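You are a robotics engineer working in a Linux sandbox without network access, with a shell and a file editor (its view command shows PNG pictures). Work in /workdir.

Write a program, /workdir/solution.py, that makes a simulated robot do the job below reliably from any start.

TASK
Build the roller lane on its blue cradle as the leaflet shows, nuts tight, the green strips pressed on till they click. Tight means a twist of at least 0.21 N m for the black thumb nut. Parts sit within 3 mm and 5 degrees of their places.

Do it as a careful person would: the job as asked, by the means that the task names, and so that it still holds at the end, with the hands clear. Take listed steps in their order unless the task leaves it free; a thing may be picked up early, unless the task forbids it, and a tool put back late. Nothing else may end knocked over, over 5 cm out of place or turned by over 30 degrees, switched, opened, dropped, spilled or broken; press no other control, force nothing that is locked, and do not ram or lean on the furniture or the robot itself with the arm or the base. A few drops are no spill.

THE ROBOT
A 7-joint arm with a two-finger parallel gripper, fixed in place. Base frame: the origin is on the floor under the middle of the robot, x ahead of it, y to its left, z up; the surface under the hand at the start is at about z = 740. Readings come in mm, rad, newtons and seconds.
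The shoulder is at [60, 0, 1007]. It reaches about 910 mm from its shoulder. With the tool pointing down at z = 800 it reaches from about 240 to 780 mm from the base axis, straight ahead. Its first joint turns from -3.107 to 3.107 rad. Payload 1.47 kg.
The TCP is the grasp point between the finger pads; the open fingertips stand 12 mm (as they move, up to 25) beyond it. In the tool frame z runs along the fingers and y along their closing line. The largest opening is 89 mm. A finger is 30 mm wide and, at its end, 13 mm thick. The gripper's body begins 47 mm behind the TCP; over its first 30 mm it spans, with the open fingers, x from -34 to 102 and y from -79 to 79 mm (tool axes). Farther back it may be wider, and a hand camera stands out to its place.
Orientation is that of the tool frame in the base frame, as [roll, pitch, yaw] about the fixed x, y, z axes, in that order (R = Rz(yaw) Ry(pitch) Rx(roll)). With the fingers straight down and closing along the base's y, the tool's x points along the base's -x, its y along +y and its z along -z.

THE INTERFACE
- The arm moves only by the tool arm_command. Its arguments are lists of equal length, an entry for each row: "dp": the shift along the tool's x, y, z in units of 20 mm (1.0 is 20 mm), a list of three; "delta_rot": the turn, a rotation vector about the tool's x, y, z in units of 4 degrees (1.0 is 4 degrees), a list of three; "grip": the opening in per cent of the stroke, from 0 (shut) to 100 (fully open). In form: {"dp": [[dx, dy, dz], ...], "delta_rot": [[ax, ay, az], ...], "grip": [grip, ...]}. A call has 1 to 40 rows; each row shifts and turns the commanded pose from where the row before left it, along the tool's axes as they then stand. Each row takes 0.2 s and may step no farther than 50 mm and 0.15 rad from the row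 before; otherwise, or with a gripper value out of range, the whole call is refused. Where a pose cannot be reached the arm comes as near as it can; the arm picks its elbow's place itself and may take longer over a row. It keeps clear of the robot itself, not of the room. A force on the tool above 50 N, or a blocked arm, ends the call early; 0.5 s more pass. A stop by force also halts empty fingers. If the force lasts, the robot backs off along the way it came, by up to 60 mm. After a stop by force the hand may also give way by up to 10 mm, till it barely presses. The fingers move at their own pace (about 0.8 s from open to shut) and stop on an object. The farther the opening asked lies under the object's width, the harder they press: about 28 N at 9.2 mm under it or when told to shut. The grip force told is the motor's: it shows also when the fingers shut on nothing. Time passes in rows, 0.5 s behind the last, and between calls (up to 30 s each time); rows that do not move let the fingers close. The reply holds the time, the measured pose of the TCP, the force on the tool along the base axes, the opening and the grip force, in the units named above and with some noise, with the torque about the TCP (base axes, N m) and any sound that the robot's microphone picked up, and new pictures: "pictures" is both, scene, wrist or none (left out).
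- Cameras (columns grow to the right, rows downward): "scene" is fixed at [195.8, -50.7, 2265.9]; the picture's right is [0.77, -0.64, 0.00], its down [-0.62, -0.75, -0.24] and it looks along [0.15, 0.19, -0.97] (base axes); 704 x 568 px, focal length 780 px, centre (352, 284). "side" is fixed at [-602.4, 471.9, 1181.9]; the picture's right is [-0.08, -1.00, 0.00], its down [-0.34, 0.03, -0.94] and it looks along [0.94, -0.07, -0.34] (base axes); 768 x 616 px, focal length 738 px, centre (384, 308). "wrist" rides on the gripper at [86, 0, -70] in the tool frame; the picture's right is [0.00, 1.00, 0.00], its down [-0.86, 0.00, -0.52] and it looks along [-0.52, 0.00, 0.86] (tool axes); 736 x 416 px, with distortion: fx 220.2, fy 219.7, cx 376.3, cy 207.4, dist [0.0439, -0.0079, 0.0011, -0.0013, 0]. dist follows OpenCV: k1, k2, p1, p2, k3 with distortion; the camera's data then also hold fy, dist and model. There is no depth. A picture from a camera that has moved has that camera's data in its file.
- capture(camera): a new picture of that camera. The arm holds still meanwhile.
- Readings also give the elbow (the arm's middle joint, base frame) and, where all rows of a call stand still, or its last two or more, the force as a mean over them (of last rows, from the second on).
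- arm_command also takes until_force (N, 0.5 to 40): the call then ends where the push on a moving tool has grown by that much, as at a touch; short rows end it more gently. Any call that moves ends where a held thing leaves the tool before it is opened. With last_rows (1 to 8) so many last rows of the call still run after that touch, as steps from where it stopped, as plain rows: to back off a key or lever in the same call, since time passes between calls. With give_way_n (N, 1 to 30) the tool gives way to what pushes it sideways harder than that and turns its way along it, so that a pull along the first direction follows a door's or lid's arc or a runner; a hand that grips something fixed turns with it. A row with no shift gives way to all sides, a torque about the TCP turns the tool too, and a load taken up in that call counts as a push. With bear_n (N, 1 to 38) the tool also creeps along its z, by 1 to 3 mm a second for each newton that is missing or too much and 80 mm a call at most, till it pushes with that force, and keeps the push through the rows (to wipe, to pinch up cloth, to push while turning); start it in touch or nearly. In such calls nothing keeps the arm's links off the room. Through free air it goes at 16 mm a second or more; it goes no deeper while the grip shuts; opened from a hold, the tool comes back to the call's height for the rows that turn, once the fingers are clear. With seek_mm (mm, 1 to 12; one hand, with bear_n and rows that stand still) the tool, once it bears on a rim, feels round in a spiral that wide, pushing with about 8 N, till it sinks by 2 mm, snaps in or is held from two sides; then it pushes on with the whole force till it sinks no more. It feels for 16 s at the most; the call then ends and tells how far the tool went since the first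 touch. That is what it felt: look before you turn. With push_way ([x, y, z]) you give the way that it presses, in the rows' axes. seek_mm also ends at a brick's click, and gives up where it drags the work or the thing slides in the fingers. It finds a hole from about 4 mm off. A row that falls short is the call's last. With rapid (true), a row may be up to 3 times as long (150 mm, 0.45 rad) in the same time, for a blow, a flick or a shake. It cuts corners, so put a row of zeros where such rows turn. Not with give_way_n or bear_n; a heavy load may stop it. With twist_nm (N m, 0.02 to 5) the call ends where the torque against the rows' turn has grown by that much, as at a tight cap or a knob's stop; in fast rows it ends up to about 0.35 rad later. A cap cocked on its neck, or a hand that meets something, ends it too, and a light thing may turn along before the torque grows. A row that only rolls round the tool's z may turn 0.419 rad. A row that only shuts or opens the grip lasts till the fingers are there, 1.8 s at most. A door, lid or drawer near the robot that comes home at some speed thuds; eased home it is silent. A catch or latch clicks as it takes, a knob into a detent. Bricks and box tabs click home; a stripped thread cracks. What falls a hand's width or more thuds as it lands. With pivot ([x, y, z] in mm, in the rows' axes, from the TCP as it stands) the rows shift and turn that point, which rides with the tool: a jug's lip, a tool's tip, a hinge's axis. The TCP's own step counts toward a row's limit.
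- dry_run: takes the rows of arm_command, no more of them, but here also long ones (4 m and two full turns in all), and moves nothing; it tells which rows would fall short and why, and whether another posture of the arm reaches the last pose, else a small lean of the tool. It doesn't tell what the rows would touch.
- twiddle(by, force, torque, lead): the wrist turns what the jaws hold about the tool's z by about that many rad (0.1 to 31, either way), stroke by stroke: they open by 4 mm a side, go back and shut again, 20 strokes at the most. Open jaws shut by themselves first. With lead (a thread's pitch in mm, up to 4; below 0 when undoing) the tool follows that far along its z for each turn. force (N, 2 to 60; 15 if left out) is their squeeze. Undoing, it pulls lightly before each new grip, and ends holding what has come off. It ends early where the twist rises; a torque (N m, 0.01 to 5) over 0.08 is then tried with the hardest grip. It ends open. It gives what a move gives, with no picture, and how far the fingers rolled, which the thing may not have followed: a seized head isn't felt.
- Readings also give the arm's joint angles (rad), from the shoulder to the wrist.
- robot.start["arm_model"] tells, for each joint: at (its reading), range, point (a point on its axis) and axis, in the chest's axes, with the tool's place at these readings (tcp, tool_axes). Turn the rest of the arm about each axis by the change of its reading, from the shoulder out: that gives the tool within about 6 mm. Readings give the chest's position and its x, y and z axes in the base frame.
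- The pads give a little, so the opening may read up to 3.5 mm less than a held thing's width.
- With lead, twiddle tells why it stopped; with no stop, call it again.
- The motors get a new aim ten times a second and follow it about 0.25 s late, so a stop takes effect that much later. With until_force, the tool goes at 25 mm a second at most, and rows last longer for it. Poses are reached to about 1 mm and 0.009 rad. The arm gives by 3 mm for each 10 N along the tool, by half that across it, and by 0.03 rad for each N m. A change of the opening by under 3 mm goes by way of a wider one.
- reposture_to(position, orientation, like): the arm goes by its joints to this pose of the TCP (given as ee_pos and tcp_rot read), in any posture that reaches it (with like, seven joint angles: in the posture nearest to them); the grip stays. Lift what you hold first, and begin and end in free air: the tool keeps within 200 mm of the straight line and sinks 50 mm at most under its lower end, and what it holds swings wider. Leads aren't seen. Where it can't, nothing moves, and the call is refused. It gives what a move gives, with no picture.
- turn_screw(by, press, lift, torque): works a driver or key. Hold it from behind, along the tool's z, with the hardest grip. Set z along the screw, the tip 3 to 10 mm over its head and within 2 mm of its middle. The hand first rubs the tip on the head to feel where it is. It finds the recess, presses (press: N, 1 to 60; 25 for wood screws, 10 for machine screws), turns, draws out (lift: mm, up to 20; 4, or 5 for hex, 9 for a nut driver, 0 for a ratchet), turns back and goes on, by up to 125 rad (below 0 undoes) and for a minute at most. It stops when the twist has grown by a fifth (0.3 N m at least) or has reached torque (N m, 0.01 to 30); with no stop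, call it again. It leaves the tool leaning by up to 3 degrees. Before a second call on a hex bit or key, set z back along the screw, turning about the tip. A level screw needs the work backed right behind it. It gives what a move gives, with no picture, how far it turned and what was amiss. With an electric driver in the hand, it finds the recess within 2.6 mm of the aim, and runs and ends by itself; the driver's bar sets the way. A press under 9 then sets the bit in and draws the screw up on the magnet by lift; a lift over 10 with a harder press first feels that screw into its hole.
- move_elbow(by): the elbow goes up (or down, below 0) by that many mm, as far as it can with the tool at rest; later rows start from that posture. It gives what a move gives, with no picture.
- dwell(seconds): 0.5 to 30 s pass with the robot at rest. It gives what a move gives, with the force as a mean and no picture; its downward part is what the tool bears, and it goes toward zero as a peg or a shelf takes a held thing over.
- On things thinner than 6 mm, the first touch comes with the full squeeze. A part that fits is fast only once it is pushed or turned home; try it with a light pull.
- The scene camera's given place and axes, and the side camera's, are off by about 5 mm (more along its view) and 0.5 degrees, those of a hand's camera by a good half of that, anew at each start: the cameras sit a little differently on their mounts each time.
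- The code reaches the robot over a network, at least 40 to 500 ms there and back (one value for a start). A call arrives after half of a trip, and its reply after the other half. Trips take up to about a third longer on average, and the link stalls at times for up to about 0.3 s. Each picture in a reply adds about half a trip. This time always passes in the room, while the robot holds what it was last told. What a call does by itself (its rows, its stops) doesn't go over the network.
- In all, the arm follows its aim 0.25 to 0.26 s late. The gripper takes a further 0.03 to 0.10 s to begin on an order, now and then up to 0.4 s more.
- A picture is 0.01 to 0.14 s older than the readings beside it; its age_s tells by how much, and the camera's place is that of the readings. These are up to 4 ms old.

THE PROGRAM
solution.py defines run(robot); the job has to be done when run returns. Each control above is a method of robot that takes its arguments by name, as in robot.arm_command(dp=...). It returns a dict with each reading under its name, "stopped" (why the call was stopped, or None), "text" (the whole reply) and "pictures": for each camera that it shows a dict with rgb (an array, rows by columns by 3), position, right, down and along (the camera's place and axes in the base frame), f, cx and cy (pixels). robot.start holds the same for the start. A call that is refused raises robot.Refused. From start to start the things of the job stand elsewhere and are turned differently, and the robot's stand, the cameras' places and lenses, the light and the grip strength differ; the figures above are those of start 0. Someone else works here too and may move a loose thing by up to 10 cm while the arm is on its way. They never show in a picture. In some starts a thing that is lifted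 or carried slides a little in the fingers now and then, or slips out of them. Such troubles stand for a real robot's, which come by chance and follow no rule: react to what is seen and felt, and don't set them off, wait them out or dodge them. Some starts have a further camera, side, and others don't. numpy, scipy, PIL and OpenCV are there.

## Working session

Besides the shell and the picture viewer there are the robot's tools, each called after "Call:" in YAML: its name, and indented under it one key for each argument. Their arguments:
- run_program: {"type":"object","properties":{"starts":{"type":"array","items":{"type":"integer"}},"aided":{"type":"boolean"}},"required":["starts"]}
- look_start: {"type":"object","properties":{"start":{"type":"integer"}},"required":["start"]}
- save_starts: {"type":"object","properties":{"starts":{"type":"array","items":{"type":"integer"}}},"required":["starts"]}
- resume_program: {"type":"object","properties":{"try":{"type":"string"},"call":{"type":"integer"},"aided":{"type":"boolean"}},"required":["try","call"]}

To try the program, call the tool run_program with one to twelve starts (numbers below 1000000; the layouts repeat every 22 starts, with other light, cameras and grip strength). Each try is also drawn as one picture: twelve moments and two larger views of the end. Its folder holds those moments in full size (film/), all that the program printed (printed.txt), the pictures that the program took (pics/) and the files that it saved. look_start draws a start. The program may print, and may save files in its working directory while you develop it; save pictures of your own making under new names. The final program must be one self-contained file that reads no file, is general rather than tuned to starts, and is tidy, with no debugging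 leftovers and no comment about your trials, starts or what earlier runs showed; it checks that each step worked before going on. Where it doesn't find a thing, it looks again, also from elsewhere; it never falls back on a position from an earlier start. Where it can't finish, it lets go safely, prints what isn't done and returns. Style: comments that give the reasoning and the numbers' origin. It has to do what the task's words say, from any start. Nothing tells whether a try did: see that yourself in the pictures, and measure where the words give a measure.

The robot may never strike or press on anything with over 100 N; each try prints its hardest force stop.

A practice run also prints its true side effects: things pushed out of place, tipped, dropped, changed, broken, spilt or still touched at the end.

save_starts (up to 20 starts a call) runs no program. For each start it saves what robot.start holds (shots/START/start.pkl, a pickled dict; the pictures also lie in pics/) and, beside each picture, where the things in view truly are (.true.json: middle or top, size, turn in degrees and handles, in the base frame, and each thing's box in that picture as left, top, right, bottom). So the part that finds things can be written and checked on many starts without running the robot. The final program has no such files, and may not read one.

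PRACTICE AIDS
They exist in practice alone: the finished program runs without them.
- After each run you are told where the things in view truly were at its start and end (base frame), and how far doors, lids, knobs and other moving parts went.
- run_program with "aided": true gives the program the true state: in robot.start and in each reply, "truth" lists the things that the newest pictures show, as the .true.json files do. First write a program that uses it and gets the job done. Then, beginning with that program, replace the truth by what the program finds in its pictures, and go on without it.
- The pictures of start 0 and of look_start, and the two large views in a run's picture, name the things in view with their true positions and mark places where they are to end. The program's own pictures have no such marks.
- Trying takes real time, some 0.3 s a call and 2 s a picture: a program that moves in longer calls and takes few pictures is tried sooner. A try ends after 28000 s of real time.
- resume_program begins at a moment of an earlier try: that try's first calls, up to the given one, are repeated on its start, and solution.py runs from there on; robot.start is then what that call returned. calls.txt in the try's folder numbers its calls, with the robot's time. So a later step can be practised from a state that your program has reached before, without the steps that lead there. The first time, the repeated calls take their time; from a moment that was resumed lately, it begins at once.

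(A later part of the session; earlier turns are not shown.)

Call:
resume_program:
  try: "020_start17"
  call: 321
  aided: true

```text
start 17: the program ran to its end; ended at 725 s after 73 calls; force stops 0; side effects: none; picture: runs/022_start17/film.png
truly, at the start (base frame, mm): blue lane cradle middle [351.0, 271.0, 757.0], turned -45.0 degrees; slotted rail middle [432.0, 404.0, 757.0], turned -45.0 degrees; slotted rail middle [524.0, 410.0, 757.0], turned 138.0 degrees; white roller middle [45.0, 645.0, 751.0], turned -66.0 degrees; white roller middle [63.0, 549.0, 762.0], turned 45.0 degrees; white roller middle [89.0, 380.0, 751.0], turned 156.0 degrees; white roller middle [197.0, 619.0, 762.0], turned 45.0 degrees; red brake roller middle [95.0, 517.0, 762.0], turned 45.0 degrees; white roller middle [145.0, 433.0, 760.0], turned 144.0 degrees; white roller middle [290.0, 658.0, 751.0], turned -37.0 degrees; red brake roller middle [230.0, 586.0, 762.0], turned 45.0 degrees; yellow end stop middle [586.0, 215.0, 782.0], turned -46.0 degrees; green guide strip middle [623.0, 77.0, 751.0], turned 38.0 degrees; green guide strip middle [747.0, 44.0, 751.0], turned -138.0 degrees; black thumb nut middle [505.0, 97.0, 762.0], turned 34.0 degrees; black thumb nut middle [735.0, 319.0, 762.0], turned -125.0 degrees
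truly, at the end (base frame, mm): blue lane cradle middle [351.0, 270.0, 757.0], turned -45.0 degrees; slotted rail middle [374.0, 346.0, 773.0], turned -45.0 degrees; slotted rail middle [470.0, 374.0, 757.0], turned 137.0 degrees; white roller middle [45.0, 645.0, 751.0], turned -66.0 degrees; white roller middle [63.0, 549.0, 762.0], turned 45.0 degrees; white roller middle [89.0, 380.0, 751.0], turned 156.0 degrees; white roller middle [197.0, 619.0, 762.0], turned 45.0 degrees; red brake roller middle [95.0, 517.0, 762.0], turned 45.0 degrees; white roller middle [145.0, 433.0, 760.0], turned 144.0 degrees; white roller middle [290.0, 658.0, 751.0], turned -37.0 degrees; red brake roller middle [230.0, 586.0, 762.0], turned 45.0 degrees; yellow end stop middle [586.0, 215.0, 782.0], turned -46.0 degrees; green guide strip middle [623.0, 77.0, 751.0], turned 38.0 degrees; green guide strip middle [747.0, 44.0, 751.0], turned -138.0 degrees; black thumb nut middle [451.0, 281.0, 781.0], turned 16.0 degrees; black thumb nut middle [735.0, 319.0, 762.0], turned -125.0 degrees
618 Part 5 (thumb nut): the thumb nut was not where it had been.
done
```

```bash
cd /workdir && ls && wc -l src/*.py && ls runs | tail -20 && cat runs/022_start17/log.txt | tail -80
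```

```text
bak
cols.pkl
dev
final.py
lay.py
mk.sh
o1.txt
o2.txt
pics
res.sh
runs
shots
solution.py
src
start0
t.png
tmp
tools_m.py
  156 src/10_geom.py
   42 src/20_parts.py
  332 src/30_sight.py
  196 src/40_arm.py
  112 src/50_kinds.py
  175 src/60_bench.py
  384 src/70_hand.py
  241 src/80_build.py
 1638 total
019_start11
019_start13
019_start14
019_start15
019_start2
019_start3
019_start4
019_start7
019_start8
019_start9
020_start15
020_start16
020_start17
020_start18
020_start19
020_start2
020_start20
020_start21
021_start2
022_start17
595 #1 p0 ==== STEP 5 thumb nut
595 #1 p0 PICK thumb nut [223.6 -42.    9.8] y-151.5 p-79.6 r0.0
604 #9 p3   measure 3 thumb nut [219.8 -35.8   2.1] y-151.4 p-80.5 r0.4 m0.00 moved 10.7  no truth
604 #9 p3 SEARCH [432.  118.2 753.5]
610 #16 p6 discover 3 False 0s missing {'thumb nut': 1}
       cradle [ 2.2 -2.3  0.3] y0.1 p0.2 r-0.2
       rail [ 1.5 76.  16.6] y0.1 p0.1 r0.1
       leaflet [-69.  304.7   6.1] y-8.9 p0.0 r60.0
       guide strip [479.7 117.6   0.5] y86.7 p-0.0 r-0.1
       guide strip [370.1  52.9   0.4] y82.6 p-0.1 r-4.3
       end stop [245.  123.9   9.3] y88.8 p-0.0 r-0.0
       holder [245.  123.9   9.3] y88.8 p-0.0 r-0.0
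       red roller [-270.2  135.    21.3] y89.9 p0.0 r-0.0
       red roller [-316.4   -8.3   21.6] y90.3 p-0.7 r0.0
       white roller [-441.4   45.8   11.1] y159.3 p0.0 r0.0
       white roller [-277.2  229.3   11. ] y7.6 p0.0 r-0.0
       white roller [-222.7 -109.7   11.4] y21.2 p-0.1 r-0.0
       white roller [-221.   -33.1   20.4] y8.9 p-0.5 r-0.0
       white roller [-315.9  135.    22.1] y90.0 p-0.0 r0.0
       white roller [-362.2   -6.3   22.3] y90.4 p-0.6 r0.0
       thumb nut [102.2  77.1  19.8] y-119.8 p-0.7 r-0.1
       thumb nut [-97.5 -80.9  20. ] y-90.0 p-0.5 r0.0
       thumb nut [276.6 303.2   0.1] y0.0 p0.0 r-0.0
       tray [-293.1   63.5   -0.1] y-0.0 p-0.1 r-0.1
       rail [  3.1 -82.   17.3] y-179.9 p0.0 r0.4
610 #16 p6   guesses thumb nut [(np.float64(0.46), '[ 97.7 -83.   15.1] y-0.0 p-1.3 r-3.8'), (np.float64(0.01), '[-93.5 -81.1  25.6] y-31.9 p-79.6 r-0.0')]
618 #22 p9   guesses thumb nut [(np.float64(0.42), '[102.6 -81.7  27. ] y0.0 p0.2 r0.7'), (np.float64(0.05), '[ 161.8 -146.7    7.3] y0.0 p-0.6 r-0.1'), (np.float64(0.03), '[  80.4 -152.    -4.9] y0.0 p2.7 r-3.7')]
618 #22 p9 discover 3 True 2s missing {}
       thumb nut [102.6 -81.7  27. ] y0.0 p0.2 r0.7
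Part 5 (thumb nut): the thumb nut was not where it had been.
626 #28 p12   follow 3 cradle [ 2.5 -2.6  0. ] y-0.0 p0.2 r-0.1 m0.66 moved 0.5  err[-0.6 -0.7  0.4] yaw 0.1 tilt 0 
626 #28 p12 ==== STEP 5 thumb nut
700 #63 p12   roll stopped [103.1 -81.6  79.5] y97.1 p0.1 r0.1 [-0.02, 0.01, -0.02]
      715.7 #66 twid n=0 {'by': 20, 'force': 15, 'torque': 0.31, 'lead': 1.25} p=[339.5, 169.5, 819.5] F=[-0.4, -0.2, -0.2] M=[0.0, 0.0, 0.03] w=45.0 q3=0.06 q7=-1.42 ['fingers rolled: 0.471', 'strokes: 2', 'stopped: the twist at the wrist rose to the torque asked for']
725 #73 p15   follow 3 cradle [ 2.5 -3.2 -0.1] y-0.1 p0.0 r-0.2 m0.74 moved 0.7  err[-0.6 -1.4  0.1] yaw -0.0 tilt 0 
725 #73 p15   measure 3 thumb nut [102.5 -82.1  19.8] y-0.1 p0.2 r0.6 m0.83 moved 0.6  no truth
```

```bash
cd /workdir && cat src/70_hand.py
```

```text
# ---------------------------------------------------------------- looking, carrying and gripping

FLATTEST = -np.cos(np.radians(59))                  # leaning more, the gripper's body would touch the bench
AWKWARD = 6.0                                       # a grasp that costs more only lays the part down in the open
RISKY = 16.0                                        # one that costs more than this may shoot it out of the pads


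@dataclasses.dataclass
class Grasp:
    cost: float
    tool: np.ndarray           # where the hand shuts
    grip: np.ndarray           # the tool's pose in the part's frame once it has shut
    width: int                 # of the part between the pads
    opening: int
    goal: np.ndarray           # where the part is to go


class Worker:
    """The arm and the hand camera at the bench."""

    def __init__(self, robot):
        self.robot, self.arm, self.bench, self.camera = robot, Arm(robot), Bench(), Camera()
        self.kin, self.cradle = self.arm.kin, None
        self.held, self.grip, self.width, self.origin = None, None, None, None
        self.doubted = np.eye(4)                       # where a part last seemed to have gone from under the hand

    # -- getting about

    def bodies(self):
        """The shapes that move with the tool, each with its pose in the tool frame."""
        return [(hand(round(self.arm.width)), np.eye(4))] + ([(self.held.kind.shape, inv(self.grip))] if self.held else [])

    def travel(self, goal):
        """Up, across and down, as low as passes everything: what slips from there does not fall far."""
        bench, start, bodies = self.bench, self.arm.aim, self.bodies()
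        margin = 14 if self.held else 6                # a held part may have slid down or tipped

        def over(T, height):
            return lifted(T, max(0, BENCH + height - min(bottom(s, T @ D) for s, D in bodies)))

        # At 50 mm it passes over a nut that someone has moved, and at 80 mm over any part.
        for over_cradle, height in itertools.product((False, True), range(50, 320, 15)):
            A, B = over(start, height), over(goal, height)
            # Over the cradle there is room to turn even a rail round.
            hub = [frame((*bench.site[:2, 3], T[2, 3]), T[:3, :3]) for T in (A, B)] if over_cradle else []
            stops = [A] + hub + [B]
            way = [T for P, Q in zip(stops, stops[1:]) for T in self.kin.between(P, Q, 15, 4, self.arm.roll)]
            if all(bench.room(s, T @ D, self.held, margin) >= margin for T in way[::-4] + way for s, D in bodies) \
                    and all(self.kin.solve(T) is not None for T in way[::-8]):
                for T in stops + [over(goal, min(height, 80))]:
                    if distance(T, self.arm.aim) > 0.2 or angle_between(T, self.arm.aim) > 0.1:
                        self.arm.move(T, 25 if self.held else 40)
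                return self.arm.lower(self.arm.aim[2, 3] - goal[2, 3])
        raise Trouble("there is no clear way")

    def unwind(self):
        """The arm picks its elbow's place itself, and near the robot may wind its first, third and fifth joints
        up against each other.  Beyond a quarter turn it does not come back, and loses reach."""
        if max(np.abs(self.arm.reply["joint angles"])[[2, 4]]) > 1.3 and self.cradle:
            high = self.cradle.middle + 280 * UP       # the tool strays while the posture changes
            self.travel(hand_down(high, self.toward_robot(high)))
            self.arm.repose()

    def capture(self):
        picture = self.robot.capture(camera="wrist")["pictures"]["wrist"]
        return View(picture, self.camera, (hand(round(self.arm.width)), self.arm.pose))

    def look(self, point, facing, away, side=0.0, leans=(0, 15, 30, 40, -15, -30), high=12):
        """A view, as a list, of the point from `away` mm; empty if the arm gets to no such place.

        The fingers fill the picture's lower part, so the point is put `high` degrees over its middle."""
        self.unwind()
        eye = apply(spin(1, high - CAMERA_SLANT), (0, side, -away))
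        for lean in leans:
            T = hand_down(point, facing, lean) @ frame(eye - CAMERA_AT)
            # A wrist that is nearly straight may flip over.
            if self.kin.reaches(T, bend=0.15) and self.bench.room(hand(round(self.arm.width)), T, most=20) >= 20:
                with contextlib.suppress(Trouble):
                    self.travel(T)
                    return [self.capture()]
        return []

    def toward_robot(self, point):
        return self.kin.bearing(point) + 180

    def look_about(self, point, away):
        """Views of the point from three places in a triangle, so that any edge is seen from two sides."""
        facing = self.toward_robot(point)
        for away in (away, away + 50):
            views = self.look(point, facing, away, leans=(36, 28, 20), high=24) or self.look(point, facing, away, leans=(-22,))
            views += self.look(point, facing, away, -0.35 * away) + self.look(point, facing, away, 0.35 * away)
            if len(views) > 1:
                return views
        raise Trouble("the camera does not get there")

    def look_closely(self, thing, away=175):
        return self.look_about(thing.middle, away + 0.3 * thing.kind.shape.radius)

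    # -- finding things

    def spot_cradle(self, views, near):
        """The cradle's pose if the views show it within 300 mm of that frame, else None."""
        for _, T in Plan(views, near, (-300, 300), (-300, 300)).candidates(CRADLE, np.eye(4), 10, 360, 1):
            T = fit(CRADLE, T, views, LEVEL)
            if match(CRADLE, T, views)[0] > 0.5:
                return T
        return None

    def find_cradle(self):
        """Seeks the cradle in the start's pictures, else from a ring of places, and takes a look at it."""
        start, kin = self.robot.start, self.kin
        views = [View(picture, Camera(), (hand(round(start["width"])), pose_of(start)) if name == "wrist" else None)
                 for name, picture in start["pictures"].items()]
        # Nothing is known yet of what stands on the bench; the leaflet, 264 mm high, is the tallest thing.
        self.arm.move(lifted(self.arm.aim, max(1, BENCH + 310 - self.arm.aim[2, 3])))
        self.arm.jaws(0)
        self.bench.site = shift(*self.arm.aim[:2, 3], BENCH)
        for bearing in (None, 0, 45, -45, 90):
            if bearing is not None:
                point = apply(shift(*kin.shoulder[:2], BENCH) @ spin(2, bearing), (450, 0, 0))
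                views = self.look(point, bearing + 180, 380, leans=(15, 30))
            plan = Plan(views, shift(*kin.shoulder[:2], BENCH), (-400, 800), (-800, 800), 5.0)
            for _, guess in plan.candidates(CRADLE, np.eye(4), 10, 360, 1) if views else ():
                above = self.look(guess[:3, 3], self.toward_robot(guess[:3, 3]), 380, leans=(15, 30, 0))
                T = self.spot_cradle(above, guess) if above else None
                if T is not None:
                    return T
        raise Trouble("the cradle was not found")

    def track_cradle(self, views):
        """The cradle stands loose: it creeps as parts go on, and someone may move it.  What is on it goes along."""
        bench, cradle = self.bench, self.cradle
        T, agreement = bench.follow(cradle, views, 4)
        if agreement < 0.4:
            views = self.look_about(cradle.middle, 290)
            T, agreement = bench.follow(cradle, views, 10)
            T = T if agreement >= 0.4 else self.spot_cradle(views, cradle.pose)
        if T is None:
            raise Trouble("the cradle was not found")
        motion = T @ inv(cradle.pose)
        for thing in bench.things:
            if thing.fitted:
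                thing.pose = motion @ thing.pose

    def overview(self):
        """Views of the whole bench from high up, which keeps the hand over the leaflet."""
        views = []
        for x, y in ((-380, 0), (-380, 210), (0, 190), (380, 210), (380, 0), (0, 0)):
            point = apply(self.bench.site, (x, y, 0))
            for nearer in (0, 80, 160):
                aim = point + nearer * unit((self.kin.shoulder - point) * (1, 1, 0))
                view = self.look(aim, self.toward_robot(aim), 375, leans=(18, 30, 0))
                views += view
                if view:
                    break
        return views

    def survey(self):
        """Finds the cradle, sets the hand camera right by it, and finds all the other things."""
        bench, cradle = self.bench, self.find_cradle()
        bench.site = cradle if apply(inv(cradle), self.kin.shoulder)[1] < 0 else cradle @ spin(2, 180)
        self.arm.repose()
        views = self.overview()
        # Seen from all round, an error of the camera's mount shows apart from the cradle's own place.
        point = apply(cradle, (20, 0, 16))
        for turn, lean in ((-125, 0), (-65, 25), (0, -10), (65, 25), (125, 0)):
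            views += self.look(point, self.toward_robot(point) + turn, 215, leans=(lean, 10))
        cradle = fit(CRADLE, fit(CRADLE, cradle, views, LEVEL), views, LEVEL, reach=5, calibrate=True)
        if min(match(CRADLE, cradle, [view])[0] for view in views[-5:]) < 0.5:
            self.camera.mount = np.zeros(6)
            raise Trouble("the cradle did not stay in its place")
        self.cradle = Thing(CRADLES, cradle, fitted=True)
        bench.things.append(self.cradle)
        bench.discover(bench.plan_of(views))
        bench.chart(views)
        # The hand could run into a thing that it does not know of.
        if any(map(bench.missing, SOUGHT)):
            self.search()

    def search(self, near=None):
        """Looks for what is missing: about the place where it was last known, then all over the bench."""
        bench = self.bench
        self.arm.jaws(0)
        for point in ([] if near is None else [near]) + [None]:
            views = self.overview() if point is None else self.look_about(np.r_[point[:2], BENCH], 270)
            bench.recheck(views, point)
            plan = bench.plan_of(views, point)
            bench.discover(plan, [LEAFLETS, TRAYS])
            # It may lie among other things, or in an odd pose, so a part is believed only from close by.
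            for kind in bench.lacking():
                for _, guess in bench.guesses(kind, plan, anywhere=True)[:2 if point is not None else 4]:
                    with contextlib.suppress(Trouble):
                        if bench.missing(kind):
                            close = self.look_closely(guess)
                            bench.discover(bench.plan_of(close, guess.middle, 60 + kind.shape.radius), [kind], True)
            if not bench.lacking():
                return

    def lose(self, thing, why):
        """Forgets where a thing was and seeks it; the step then starts afresh."""
        self.bench.things.remove(thing)
        self.search(thing.middle)
        raise Trouble(f"the {thing.kind.name} {why}")

    # -- picking up

    def plan(self, thing, goals, worst=np.inf):
        """The best grasp with which the thing can be taken from where it lies to one of the goals, or None."""
        kind, bench, kin = thing.kind, self.bench, self.kin
        near = [(shape, inv(T)) for shape, T in bench.shapes(thing) if gap(shape, T, kind.shape, thing.pose, 45) < 45]
        lies = bench.room(kind.shape, lifted(thing.pose, 2), thing, 0)

        def room(opening, T):
            return min(bench.room(hand(opening), lifted(T, dz), thing) for dz in (0, 12, 30))

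        @functools.lru_cache(maxsize=None)
        def goal_for(i):
            _, grip, width = kind.grips[i]
            # The goals come best first, but one that spares the last joint a quarter turn moves up by 20.
            for k in sorted(range(len(goals)), key=lambda k: k + 10 * (abs(kin.roll(goals[k] @ grip)) // 45)):
                T = goals[k] @ grip
                need = 0.5 if T[2, 2] < FLATTEST else 5.5          # a hand that is nearly level comes down on its side
                if T[2, 2] < -0.1 and kin.reaches(T) and room(min(width + 6, STROKE), T) > need:
                    return goals[k]
            return None

        best = None
        for cost, i, twist, opening in kind.options:
            if cost >= worst:
                break
            _, grip, width = kind.grips[i]
            tool = thing.pose @ twist @ grip
            cost += abs(kin.roll(tool)) / 100 + 3 * sum(distance(tool, T) < 8 for T in thing.tried)
            # The quick tests come first.
            if cost >= worst or tool[2, 2] > FLATTEST or bottom(hand(opening), tool) < BENCH + 0.5 \
                    or any(shape.gap(apply(D @ tool, fingers(opening)), 1) < 0.5 for shape, D in near) \
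                    or goal_for(i) is None or not kin.reaches(tool) or not kin.reaches(lifted(tool, 60)):
                continue
            spare = min(room(opening, tool), bench.room(hand(width), tool, thing))
            # A part that the pads turn must have room for that.
            cost += 2 * max(3.5 - spare, 0) + max(lies - bench.room(kind.shape, lifted(thing.pose @ twist, 2), thing, 0), 0)
            if spare > 0.5 and cost < worst and gap(hand(opening), tool, kind.shape, thing.pose) > 0.5:
                best, worst = Grasp(cost, tool, grip, width, opening, goal_for(i)), cost
        return best

    def hover(self, thing, grasp):
        """How far over the grasp the open fingers are clear of the thing's top."""
        return apply(thing.pose, thing.kind.shape.hull)[:, 2].max() + 10 - bottom(hand(grasp.opening), grasp.tool)

    def approach(self, thing, goals, worst):
        """Measures the thing anew and brings the open hand over it.  Tells the grasp, if there is one."""
        arm, bench, kind = self.arm, self.bench, thing.kind
        arm.jaws(kind.grips[0][2] + 12)
        views = self.look_closely(thing)
        self.unwind()
        arm.repose()
        pose, agreement = bench.measure(thing, views)
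        if agreement < 0.35:
            self.lose(thing, "was not where it had been")
        thing.pose = pose
        if bench.recheck(views, thing.middle):
            self.search(thing.middle)
        grasp = self.plan(thing, goals, worst)
        if grasp is None:
            return None
        arm.jaws(grasp.opening)
        self.travel(lifted(grasp.tool, self.hover(thing, grasp)))
        # Someone may have moved it while the hand was on its way.  If it was then found at the same
        # place again, the hand's shade had only made it seem so.
        views.append(self.capture())
        seen, agreement = bench.follow(thing, views[-1:], 15)
        if (agreement < 0.4 or distance(seen, pose) > 5 or angle_between(seen, pose) > 5) \
                and distance(pose, self.doubted) > 5:
            self.doubted = pose
            self.lose(thing, "was not under the hand")
        thing.pose = bench.measure(thing, views, 4)[0]
        grasp.tool = thing.pose @ inv(pose) @ grasp.tool
        return grasp

    def pick(self, thing, goals, worst=np.inf):
        """Takes the thing up so that it can go to one of the goals, and tells which; None if no grasp allows that."""
        arm, kind, grasp = self.arm, thing.kind, self.approach(thing, goals, worst)
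        if grasp is None:
            return None
        rise = self.hover(thing, grasp)
        arm.settle(lifted(grasp.tool, rise - 6))
        thing.tried.append(grasp.tool)
        arm.lower(rise - 6)
        arm.jaws(0)
        # The pads centre the part and square it to them; along them it stays as it lay.
        slack = (inv(grasp.tool) @ arm.pose)[:3, 3]
        self.held, self.width, self.origin = thing, grasp.width, thing.pose
        self.grip = grasp.grip @ shift(slack[0], 0, slack[2])
        self.check_hold()
        # Straight out of its holder or notch.  No part weighs over 3 N, so one that pulls back is fast.
        if arm.feel(45 if kind is STOPS else 20, 9, 5) and self.holds():
            thing.fast = True
            self.let_go()
            raise Trouble(f"the {kind.name} is held fast")
        self.check_hold()
        thing.tried.clear()
        return grasp.goal

    def holds(self):
        # The pads give, so the opening reads up to 3.5 mm less than the part's width.
        return max(self.width - 4, 1.5) < self.arm.width < self.width + 2.5

    def check_hold(self):
        self.held.pose = self.arm.pose @ inv(self.grip)
        if not self.holds():
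            raise Trouble(f"the {self.held.kind.name} is not in the fingers")

    def carry(self, goal, height):
        """Brings the held part over its goal, and sees there how it sits in the fingers by now."""
        self.travel(lifted(goal, height) @ self.grip)
        self.check_hold()
        view, shape = self.capture(), self.held.kind.shape
        # The camera looks along a rail or strip, which hides a slide.  The seat levels those by touch.
        if shape.radius < 100:
            slide = slide_in_fingers(shape, self.held.pose, self.arm.pose @ shift(z=17), view)
            if np.linalg.norm(slide[:3, 3]) > 1.6 or angle_between(slide, np.eye(4)) > 2.5:    # less is noise
                self.grip = self.grip @ shift(z=17) @ inv(slide) @ shift(z=-17)
        return view

    def let_go(self):
        """Opens just enough to free the part, and draws the fingers back."""
        thing, self.held = self.held, None
        thing.pose = self.arm.pose @ inv(self.grip)
        self.arm.jaws(min(self.width + 6, STROKE))
        self.arm.move(self.arm.aim @ shift(z=-30), 8)

    def put_down(self, goal):
        """Sets the held part down by feel."""
        height = 35 if self.held.kind is STOPS else 20                     # clear of its holder or of a notch
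        self.carry(goal, height)
        self.arm.settle(lifted(goal, height - 4) @ self.grip)
        self.arm.feel(-height - 2, 4, 2)
        self.check_hold()
        self.let_go()

    def drag(self, thing):
        """Draws a part that the fingers cannot get round into the open, with the shut fingertips on its top."""
        arm, bench, body = self.arm, self.bench, apply(thing.pose, thing.kind.shape.corners[0])
        top = np.r_[body[:, :2].mean(0), body[:, 2].max() + tip_depth(0)]
        for way, (x, y), turn in itertools.product(bench.ways_out(thing), itertools.product((0, 9, -9), repeat=2),
                                                   (0, 90, 180, 270)):
            T = hand_down(top, heading(way) + turn) @ shift(x, y)
            path = [T] + self.kin.between(T, frame(way) @ T, 10)
            if all(bench.room(hand(0), P, thing) > 2 for P in path) and all(map(self.kin.reaches, (T, path[-1]))):
                arm.jaws(0)
                self.travel(lifted(T, 12))
                arm.feel(-25, 3)
                arm.wipe(way, 5)
                arm.move(lifted(arm.aim, 30), 8)
                thing.pose = frame(way) @ thing.pose
                return
        raise Trouble(f"there is no way to get at the {thing.kind.name}")

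    def put_by(self, thing):
        """Moves a thing to a free spot near the robot; one that has fallen over, upright if that can be done."""
        kind, shoulder = thing.kind, self.kin.shoulder
        rests = {NUTS: [np.eye(4), LYING_NUT], STRIPS: [np.eye(4), LYING_STRIP], STOPS: [LYING_STOP]}
        for rest in rests.get(kind, [kind.rests[0][0]]):
            # Lying with its top toward the robot, it can be set upright next.
            spots = [T for T in self.bench.free_spots(thing, rest, self.cradle.pose, shoulder)
                     if rest[2, 2] > 0.9 or T[:2, 2] @ unit(shoulder[:2] - T[:2, 3]) > 0.3]
            goal = self.pick(thing, spots, RISKY)
            if goal is not None:
                thing.put_by = True
                return self.put_down(goal)
        self.drag(thing)
        raise Trouble(f"the {kind.name} had to be drawn into the open")

    def empty_hand(self):
        """After a mishap: puts a part back where it was taken from, or seeks the one that was lost."""
        thing = self.held
        if thing is not None and self.holds():
            self.put_down(self.origin)
        elif thing is not None:
            self.let_go()
            self.bench.things.remove(thing)
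            self.search(thing.middle)
```

```bash
cd /workdir && cat src/80_build.py
```

```text
# ---------------------------------------------------------------- building the lane

THREAD_PITCH = 1.25            # M8; a nut sinks by this much in a turn
TIGHT = (0.31, 0.31, 0.27)     # N m: the 0.21 asked and room for the reading's noise; less if the pads slip first
TRIES = 12                     # for each part


def sits(thing, seat, slack=0.0):
    """Whether the thing is in its seat, or at most `slack` over it.

    Studs, slots and the pocket leave a part 1 mm of play, and one that has missed them lies at least
    5 mm off.  The limits lie between the two, as pictures tell a place to about 1.5 mm."""
    off = inv(seat) @ thing.pose
    axis = 2 if thing.kind is NUTS else 0              # a nut or a roller may stand at any turn about its own axis
    aligned = off[axis, axis] if len(thing.kind.turns) == 1 else abs(off[axis, axis])
    return np.linalg.norm(off[:2, 3]) < 4 and -4 < off[2, 3] < slack + 3 and aligned > np.cos(np.radians(4)) \
        and (off[2, 2] > 0.99 or thing.kind in (WHITES, REDS))


class Builder(Worker):
    """The leaflet's steps, each checked before the next."""

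    def __init__(self, robot):
        super().__init__(robot)
        self.parts = [None] * len(STEPS)               # the thing that each step has built in
        self.amiss = False                             # the last try failed, so the cradle is measured anew

    def seat(self, step):
        return self.cradle.pose @ STEPS[step][1]

    def clear_lane(self):
        """Puts by whatever would be in the way of the lane, or could hardly be got at beside it."""
        bench = self.bench
        for thing in bench.loose():
            if thing.kind is RAILS or thing not in bench.things \
                    or gap(thing.kind.shape, thing.pose, LANE, self.cradle.pose, 45) >= 45:
                continue
            turn = max(step for step, (kind, _) in enumerate(STEPS) if kind is thing.kind)
            ghosts = [Thing(STEPS[step][0], self.seat(step)) for step in range(turn)]
            in_the_way = any(gap(thing.kind.shape, thing.pose, t.kind.shape, t.pose) < 5 for t in ghosts)
            bench.things += ghosts
            grasp = None if in_the_way else self.plan(thing, [thing.pose], 2 * AWKWARD)
            del bench.things[-len(ghosts):]
            if grasp is None or grasp.cost > AWKWARD and self.plan(thing, [thing.pose], grasp.cost - 2):
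                self.put_by(thing)

    def insert(self, seat):
        """Lowers the held part into its seat by feel; where it is caught, tries a little to the side."""
        arm, thing, kind = self.arm, self.held, self.held.kind
        agreement, share = self.bench.match(self.cradle, [self.carry(seat, kind.entry + 14)])
        if share > 0.12 and agreement < 0.15 and not self.amiss:
            raise Trouble("the cradle is not where it was")
        clear = kind.entry + 9                         # allows for a slide in the fingers that was not seen

        def height():
            self.check_hold()
            return thing.pose[2, 3] - seat[2, 3]

        for x, y in kind.probes:
            arm.settle(lifted(seat @ shift(x, y), clear) @ self.grip, 6)
            arm.feel(-clear - 11, 10 if kind is STRIPS else 5)
            if kind.seek and kind.home < height() < clear:
                arm.seek(kind.seek)
                arm.feel(-max(height(), 0) - 4, 7)
            if kind is STRIPS:
                # One that has clicked also holds against a light pull; one that has not comes up with it.
                thing.fast = height() < kind.home and ("snap" in str(arm.reply.get("heard")) or arm.feel(6, 5))
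                if thing.fast:
                    return
            elif height() < kind.home:
                return
            arm.move(lifted(arm.aim, clear - height()), 6)
        raise Trouble(f"the {kind.name} does not go into its seat")

    def roll(self, degrees, sink=0.0, **how):
        """Turns the tool about its own axis, in rows just under the 0.419 rad that are allowed."""
        n = int(abs(degrees) / 23) + 1
        return self.arm.rows([self.arm.aim @ shift(z=sink * k / n) @ spin(2, degrees * k / n)
                              for k in range(1, n + 1)], **how)

    def tighten(self, nut):
        """Runs the nut down in long strokes with a light grip, then twists it tight."""
        arm = self.arm
        # The pads then cover 8 mm of the head, and stay over the rail's teeth till the nut is down.
        top = nut.pose[:3, 3] + 61 * UP
        T = hand_down(top, self.toward_robot(top))
        arm.jaws(39)
        self.travel(lifted(T, 25))
        arm.settle(lifted(T, 15))
        arm.lower(15)
        for _ in range(9):                             # 7.4 mm of thread are 7.4 strokes of 290 degrees
            self.roll(-145 - arm.roll)
            # Asked 3.5 mm under the head's width, the pads slip on it before the thread can come to harm.
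            arm.jaws(26.5)
            seated = self.roll(290, THREAD_PITCH * 290 / 360, twist_nm=0.1)
            arm.jaws(39)
            if seated:
                break
        self.roll(-60 - arm.roll)
        for torque in TIGHT:
            arm.note(self.robot.twiddle(by=20, force=15, torque=torque, lead=THREAD_PITCH))
            arm.aim, arm.opening = arm.pose, arm.width
            nut.fast = "torque asked" in str(arm.reply["stopped"])
            if nut.fast:
                break
        arm.move(lifted(arm.aim, 30), 8)

    def inspect(self, thing, step):
        """Looks how the thing sits at its seat."""
        bench, kind = self.bench, thing.kind
        # It is sought first in the seat itself, turned the way it went in.
        turn = min(kind.turns, key=lambda turn: angle_between(self.seat(step) @ spin(2, turn), thing.pose))
        thing.pose = self.seat(step) @ spin(2, turn)
        for away in (170, 220):
            views = self.look_closely(thing, away)
            if kind in (RAILS, NUTS):
                self.track_cradle(views)
            thing.pose, agreement = bench.measure(thing, views)
            if agreement > 0.3 and sits(thing, self.seat(step)):
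                return
        if agreement < 0.4:
            self.lose(thing, "is not in its seat")
        raise Trouble(f"the {kind.name} does not sit right")

    def check_rollers(self):
        """The strips will lock the rollers in, so first all must still be in their slots."""
        views = [view for x in (-80, 80) for view in self.look_about(apply(self.cradle.pose, (x, 0, 37)), 190)]
        self.track_cradle(views)
        for step, thing in enumerate(self.parts):
            if STEPS[step][0] in (WHITES, REDS):
                thing.pose, agreement = self.bench.measure(thing, views, 4)
                if agreement < 0.3 or not sits(thing, self.seat(step)):
                    thing.fitted, self.parts[step] = False, None
                    self.inspect(thing, step)
                    thing.fitted, self.parts[step] = True, thing

    def stand_up(self, strip):
        """Stands a strip that has fallen over across the lane, on two nuts.

        That takes a quarter turn about its length and leaves the hand level, for which there is room
        only so high over the bench.  Let go 10 degrees short of upright, it settles by itself."""
        views = self.look_closely(strip)
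        T = self.bench.measure(strip, views)[0]
        T = T if T[2, 1] > 0 else T @ spin(2, 180)
        # A seam runs along its flank 6 mm from the groove's side, which has to end up below.
        strip.pose = T @ (inv(LYING_STRIP) @ spin(2, 180) @ LYING_STRIP if np.argmax(seam_depths(T, views)) else np.eye(4))
        goal = self.pick(strip, [self.cradle.pose @ shift(x, y, 64) @ spin(2, yaw) @ spin(0, 10)
                                 for x in (-100, 100) for y in (-30, 30) for yaw in (90, 270)], RISKY)
        if goal is None:
            self.put_by(strip)
            raise Trouble("the strip had to be laid down and taken anew")
        self.put_down(goal)
        strip.pose = goal @ spin(0, -10)

    def bring(self, step):
        """Fetches a part for the step, and leaves it in its seat."""
        kind, seat = STEPS[step][0], self.seat(step)
        parts = sorted(self.bench.loose(kind), key=lambda t: np.linalg.norm(t.middle - seat[:3, 3]))
        if not parts:
            raise Trouble(f"no {kind.name} was found")
        seats = [seat @ spin(2, turn) for turn in kind.turns]
        # A part that lies on the lane must go first.  Else one with a plain grasp does, which frees the others.
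        if gap(kind.shape, parts[0].pose, LANE, self.cradle.pose) > 0:
            grasps = [self.plan(t, seats, AWKWARD) for t in parts]
            parts = [parts[np.argmin([max(g.cost, 2) if g else np.inf for g in grasps])]]
        thing = parts[0]
        if kind is STRIPS and thing.pose[2, 2] < 0.7:
            self.stand_up(thing)
        goal = self.pick(thing, seats, np.inf if thing.put_by or kind is STOPS else AWKWARD)
        if goal is None:
            self.put_by(thing)
            raise Trouble(f"the {kind.name} had to be laid down and taken anew")
        self.insert(goal)
        self.let_go()
        # The seat has centred it, but only the touch has told its height.
        thing.pose = lifted(goal, max(thing.pose[2, 3] - goal[2, 3], 7 if kind is NUTS else 0))
        return thing

    def install(self, step):
        """One try at a step."""
        bench, kind = self.bench, STEPS[step][0]
        if bench.missing(kind):
            self.search()
        if kind is RAILS:
            self.clear_lane()
        for other in bench.loose():
            if other.kind is not kind and gap(other.kind.shape, other.pose, kind.shape, self.seat(step)) < 5:
                self.put_by(other)
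        if kind is STRIPS and STEPS[step - 1][0] is not STRIPS:
            self.check_rollers()
        # After a mishap the part may be in place already, or the nut on its thread.
        there = [t for t in bench.loose(kind)
                 if sits(t, self.seat(step), 8 if kind is NUTS else 0) and (t.fast or kind is not STRIPS)]
        thing = there[0] if there else self.bring(step)
        if kind is NUTS:
            self.tighten(thing)
        self.inspect(thing, step)
        if kind is NUTS and not thing.fast:
            raise Trouble("the nut does not get tight")
        thing.fitted, self.parts[step] = True, thing

    def build(self):
        """Goes on with the first step that is not done, and sets things right after each try that fails."""
        failures = collections.Counter()
        while None in self.parts and max(failures.values(), default=0) < TRIES:
            step = self.parts.index(None)
            try:
                self.empty_hand()
                if not self.cradle:
                    self.survey()
                elif self.amiss:
                    self.track_cradle(self.look_about(self.cradle.middle, 230))
                    if failures[step] in (3, 5):       # something may lie in the way that is thought to be elsewhere
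                        self.search()
                self.install(step)
                self.amiss = False
            except (Trouble, self.robot.Refused) as trouble:
                print(f"Part {step + 1} ({STEPS[step][0].name}): {trouble}.")
                failures[step] += 1
                self.amiss = True

    def withdraw(self):
        """Leaves the hand empty and well over the bench."""
        with contextlib.suppress(Trouble, self.robot.Refused):
            if self.held and self.holds():
                self.put_down(self.origin)
        with contextlib.suppress(Trouble, self.robot.Refused):
            if self.held:
                self.arm.feel(BENCH - self.held.pose[2, 3], 4, 4)
                self.let_go()
            self.arm.move(lifted(self.arm.aim, max(1, BENCH + 200 - self.arm.aim[2, 3])))


def run(robot):
    builder = Builder(robot)
    builder.build()
    builder.withdraw()
    undone = [f"{step + 1} ({kind.name})" for step, (kind, _) in enumerate(STEPS) if not builder.parts[step]]
    print("Not done: parts " + ", ".join(undone) + "." if undone else "The lane is built.")
```

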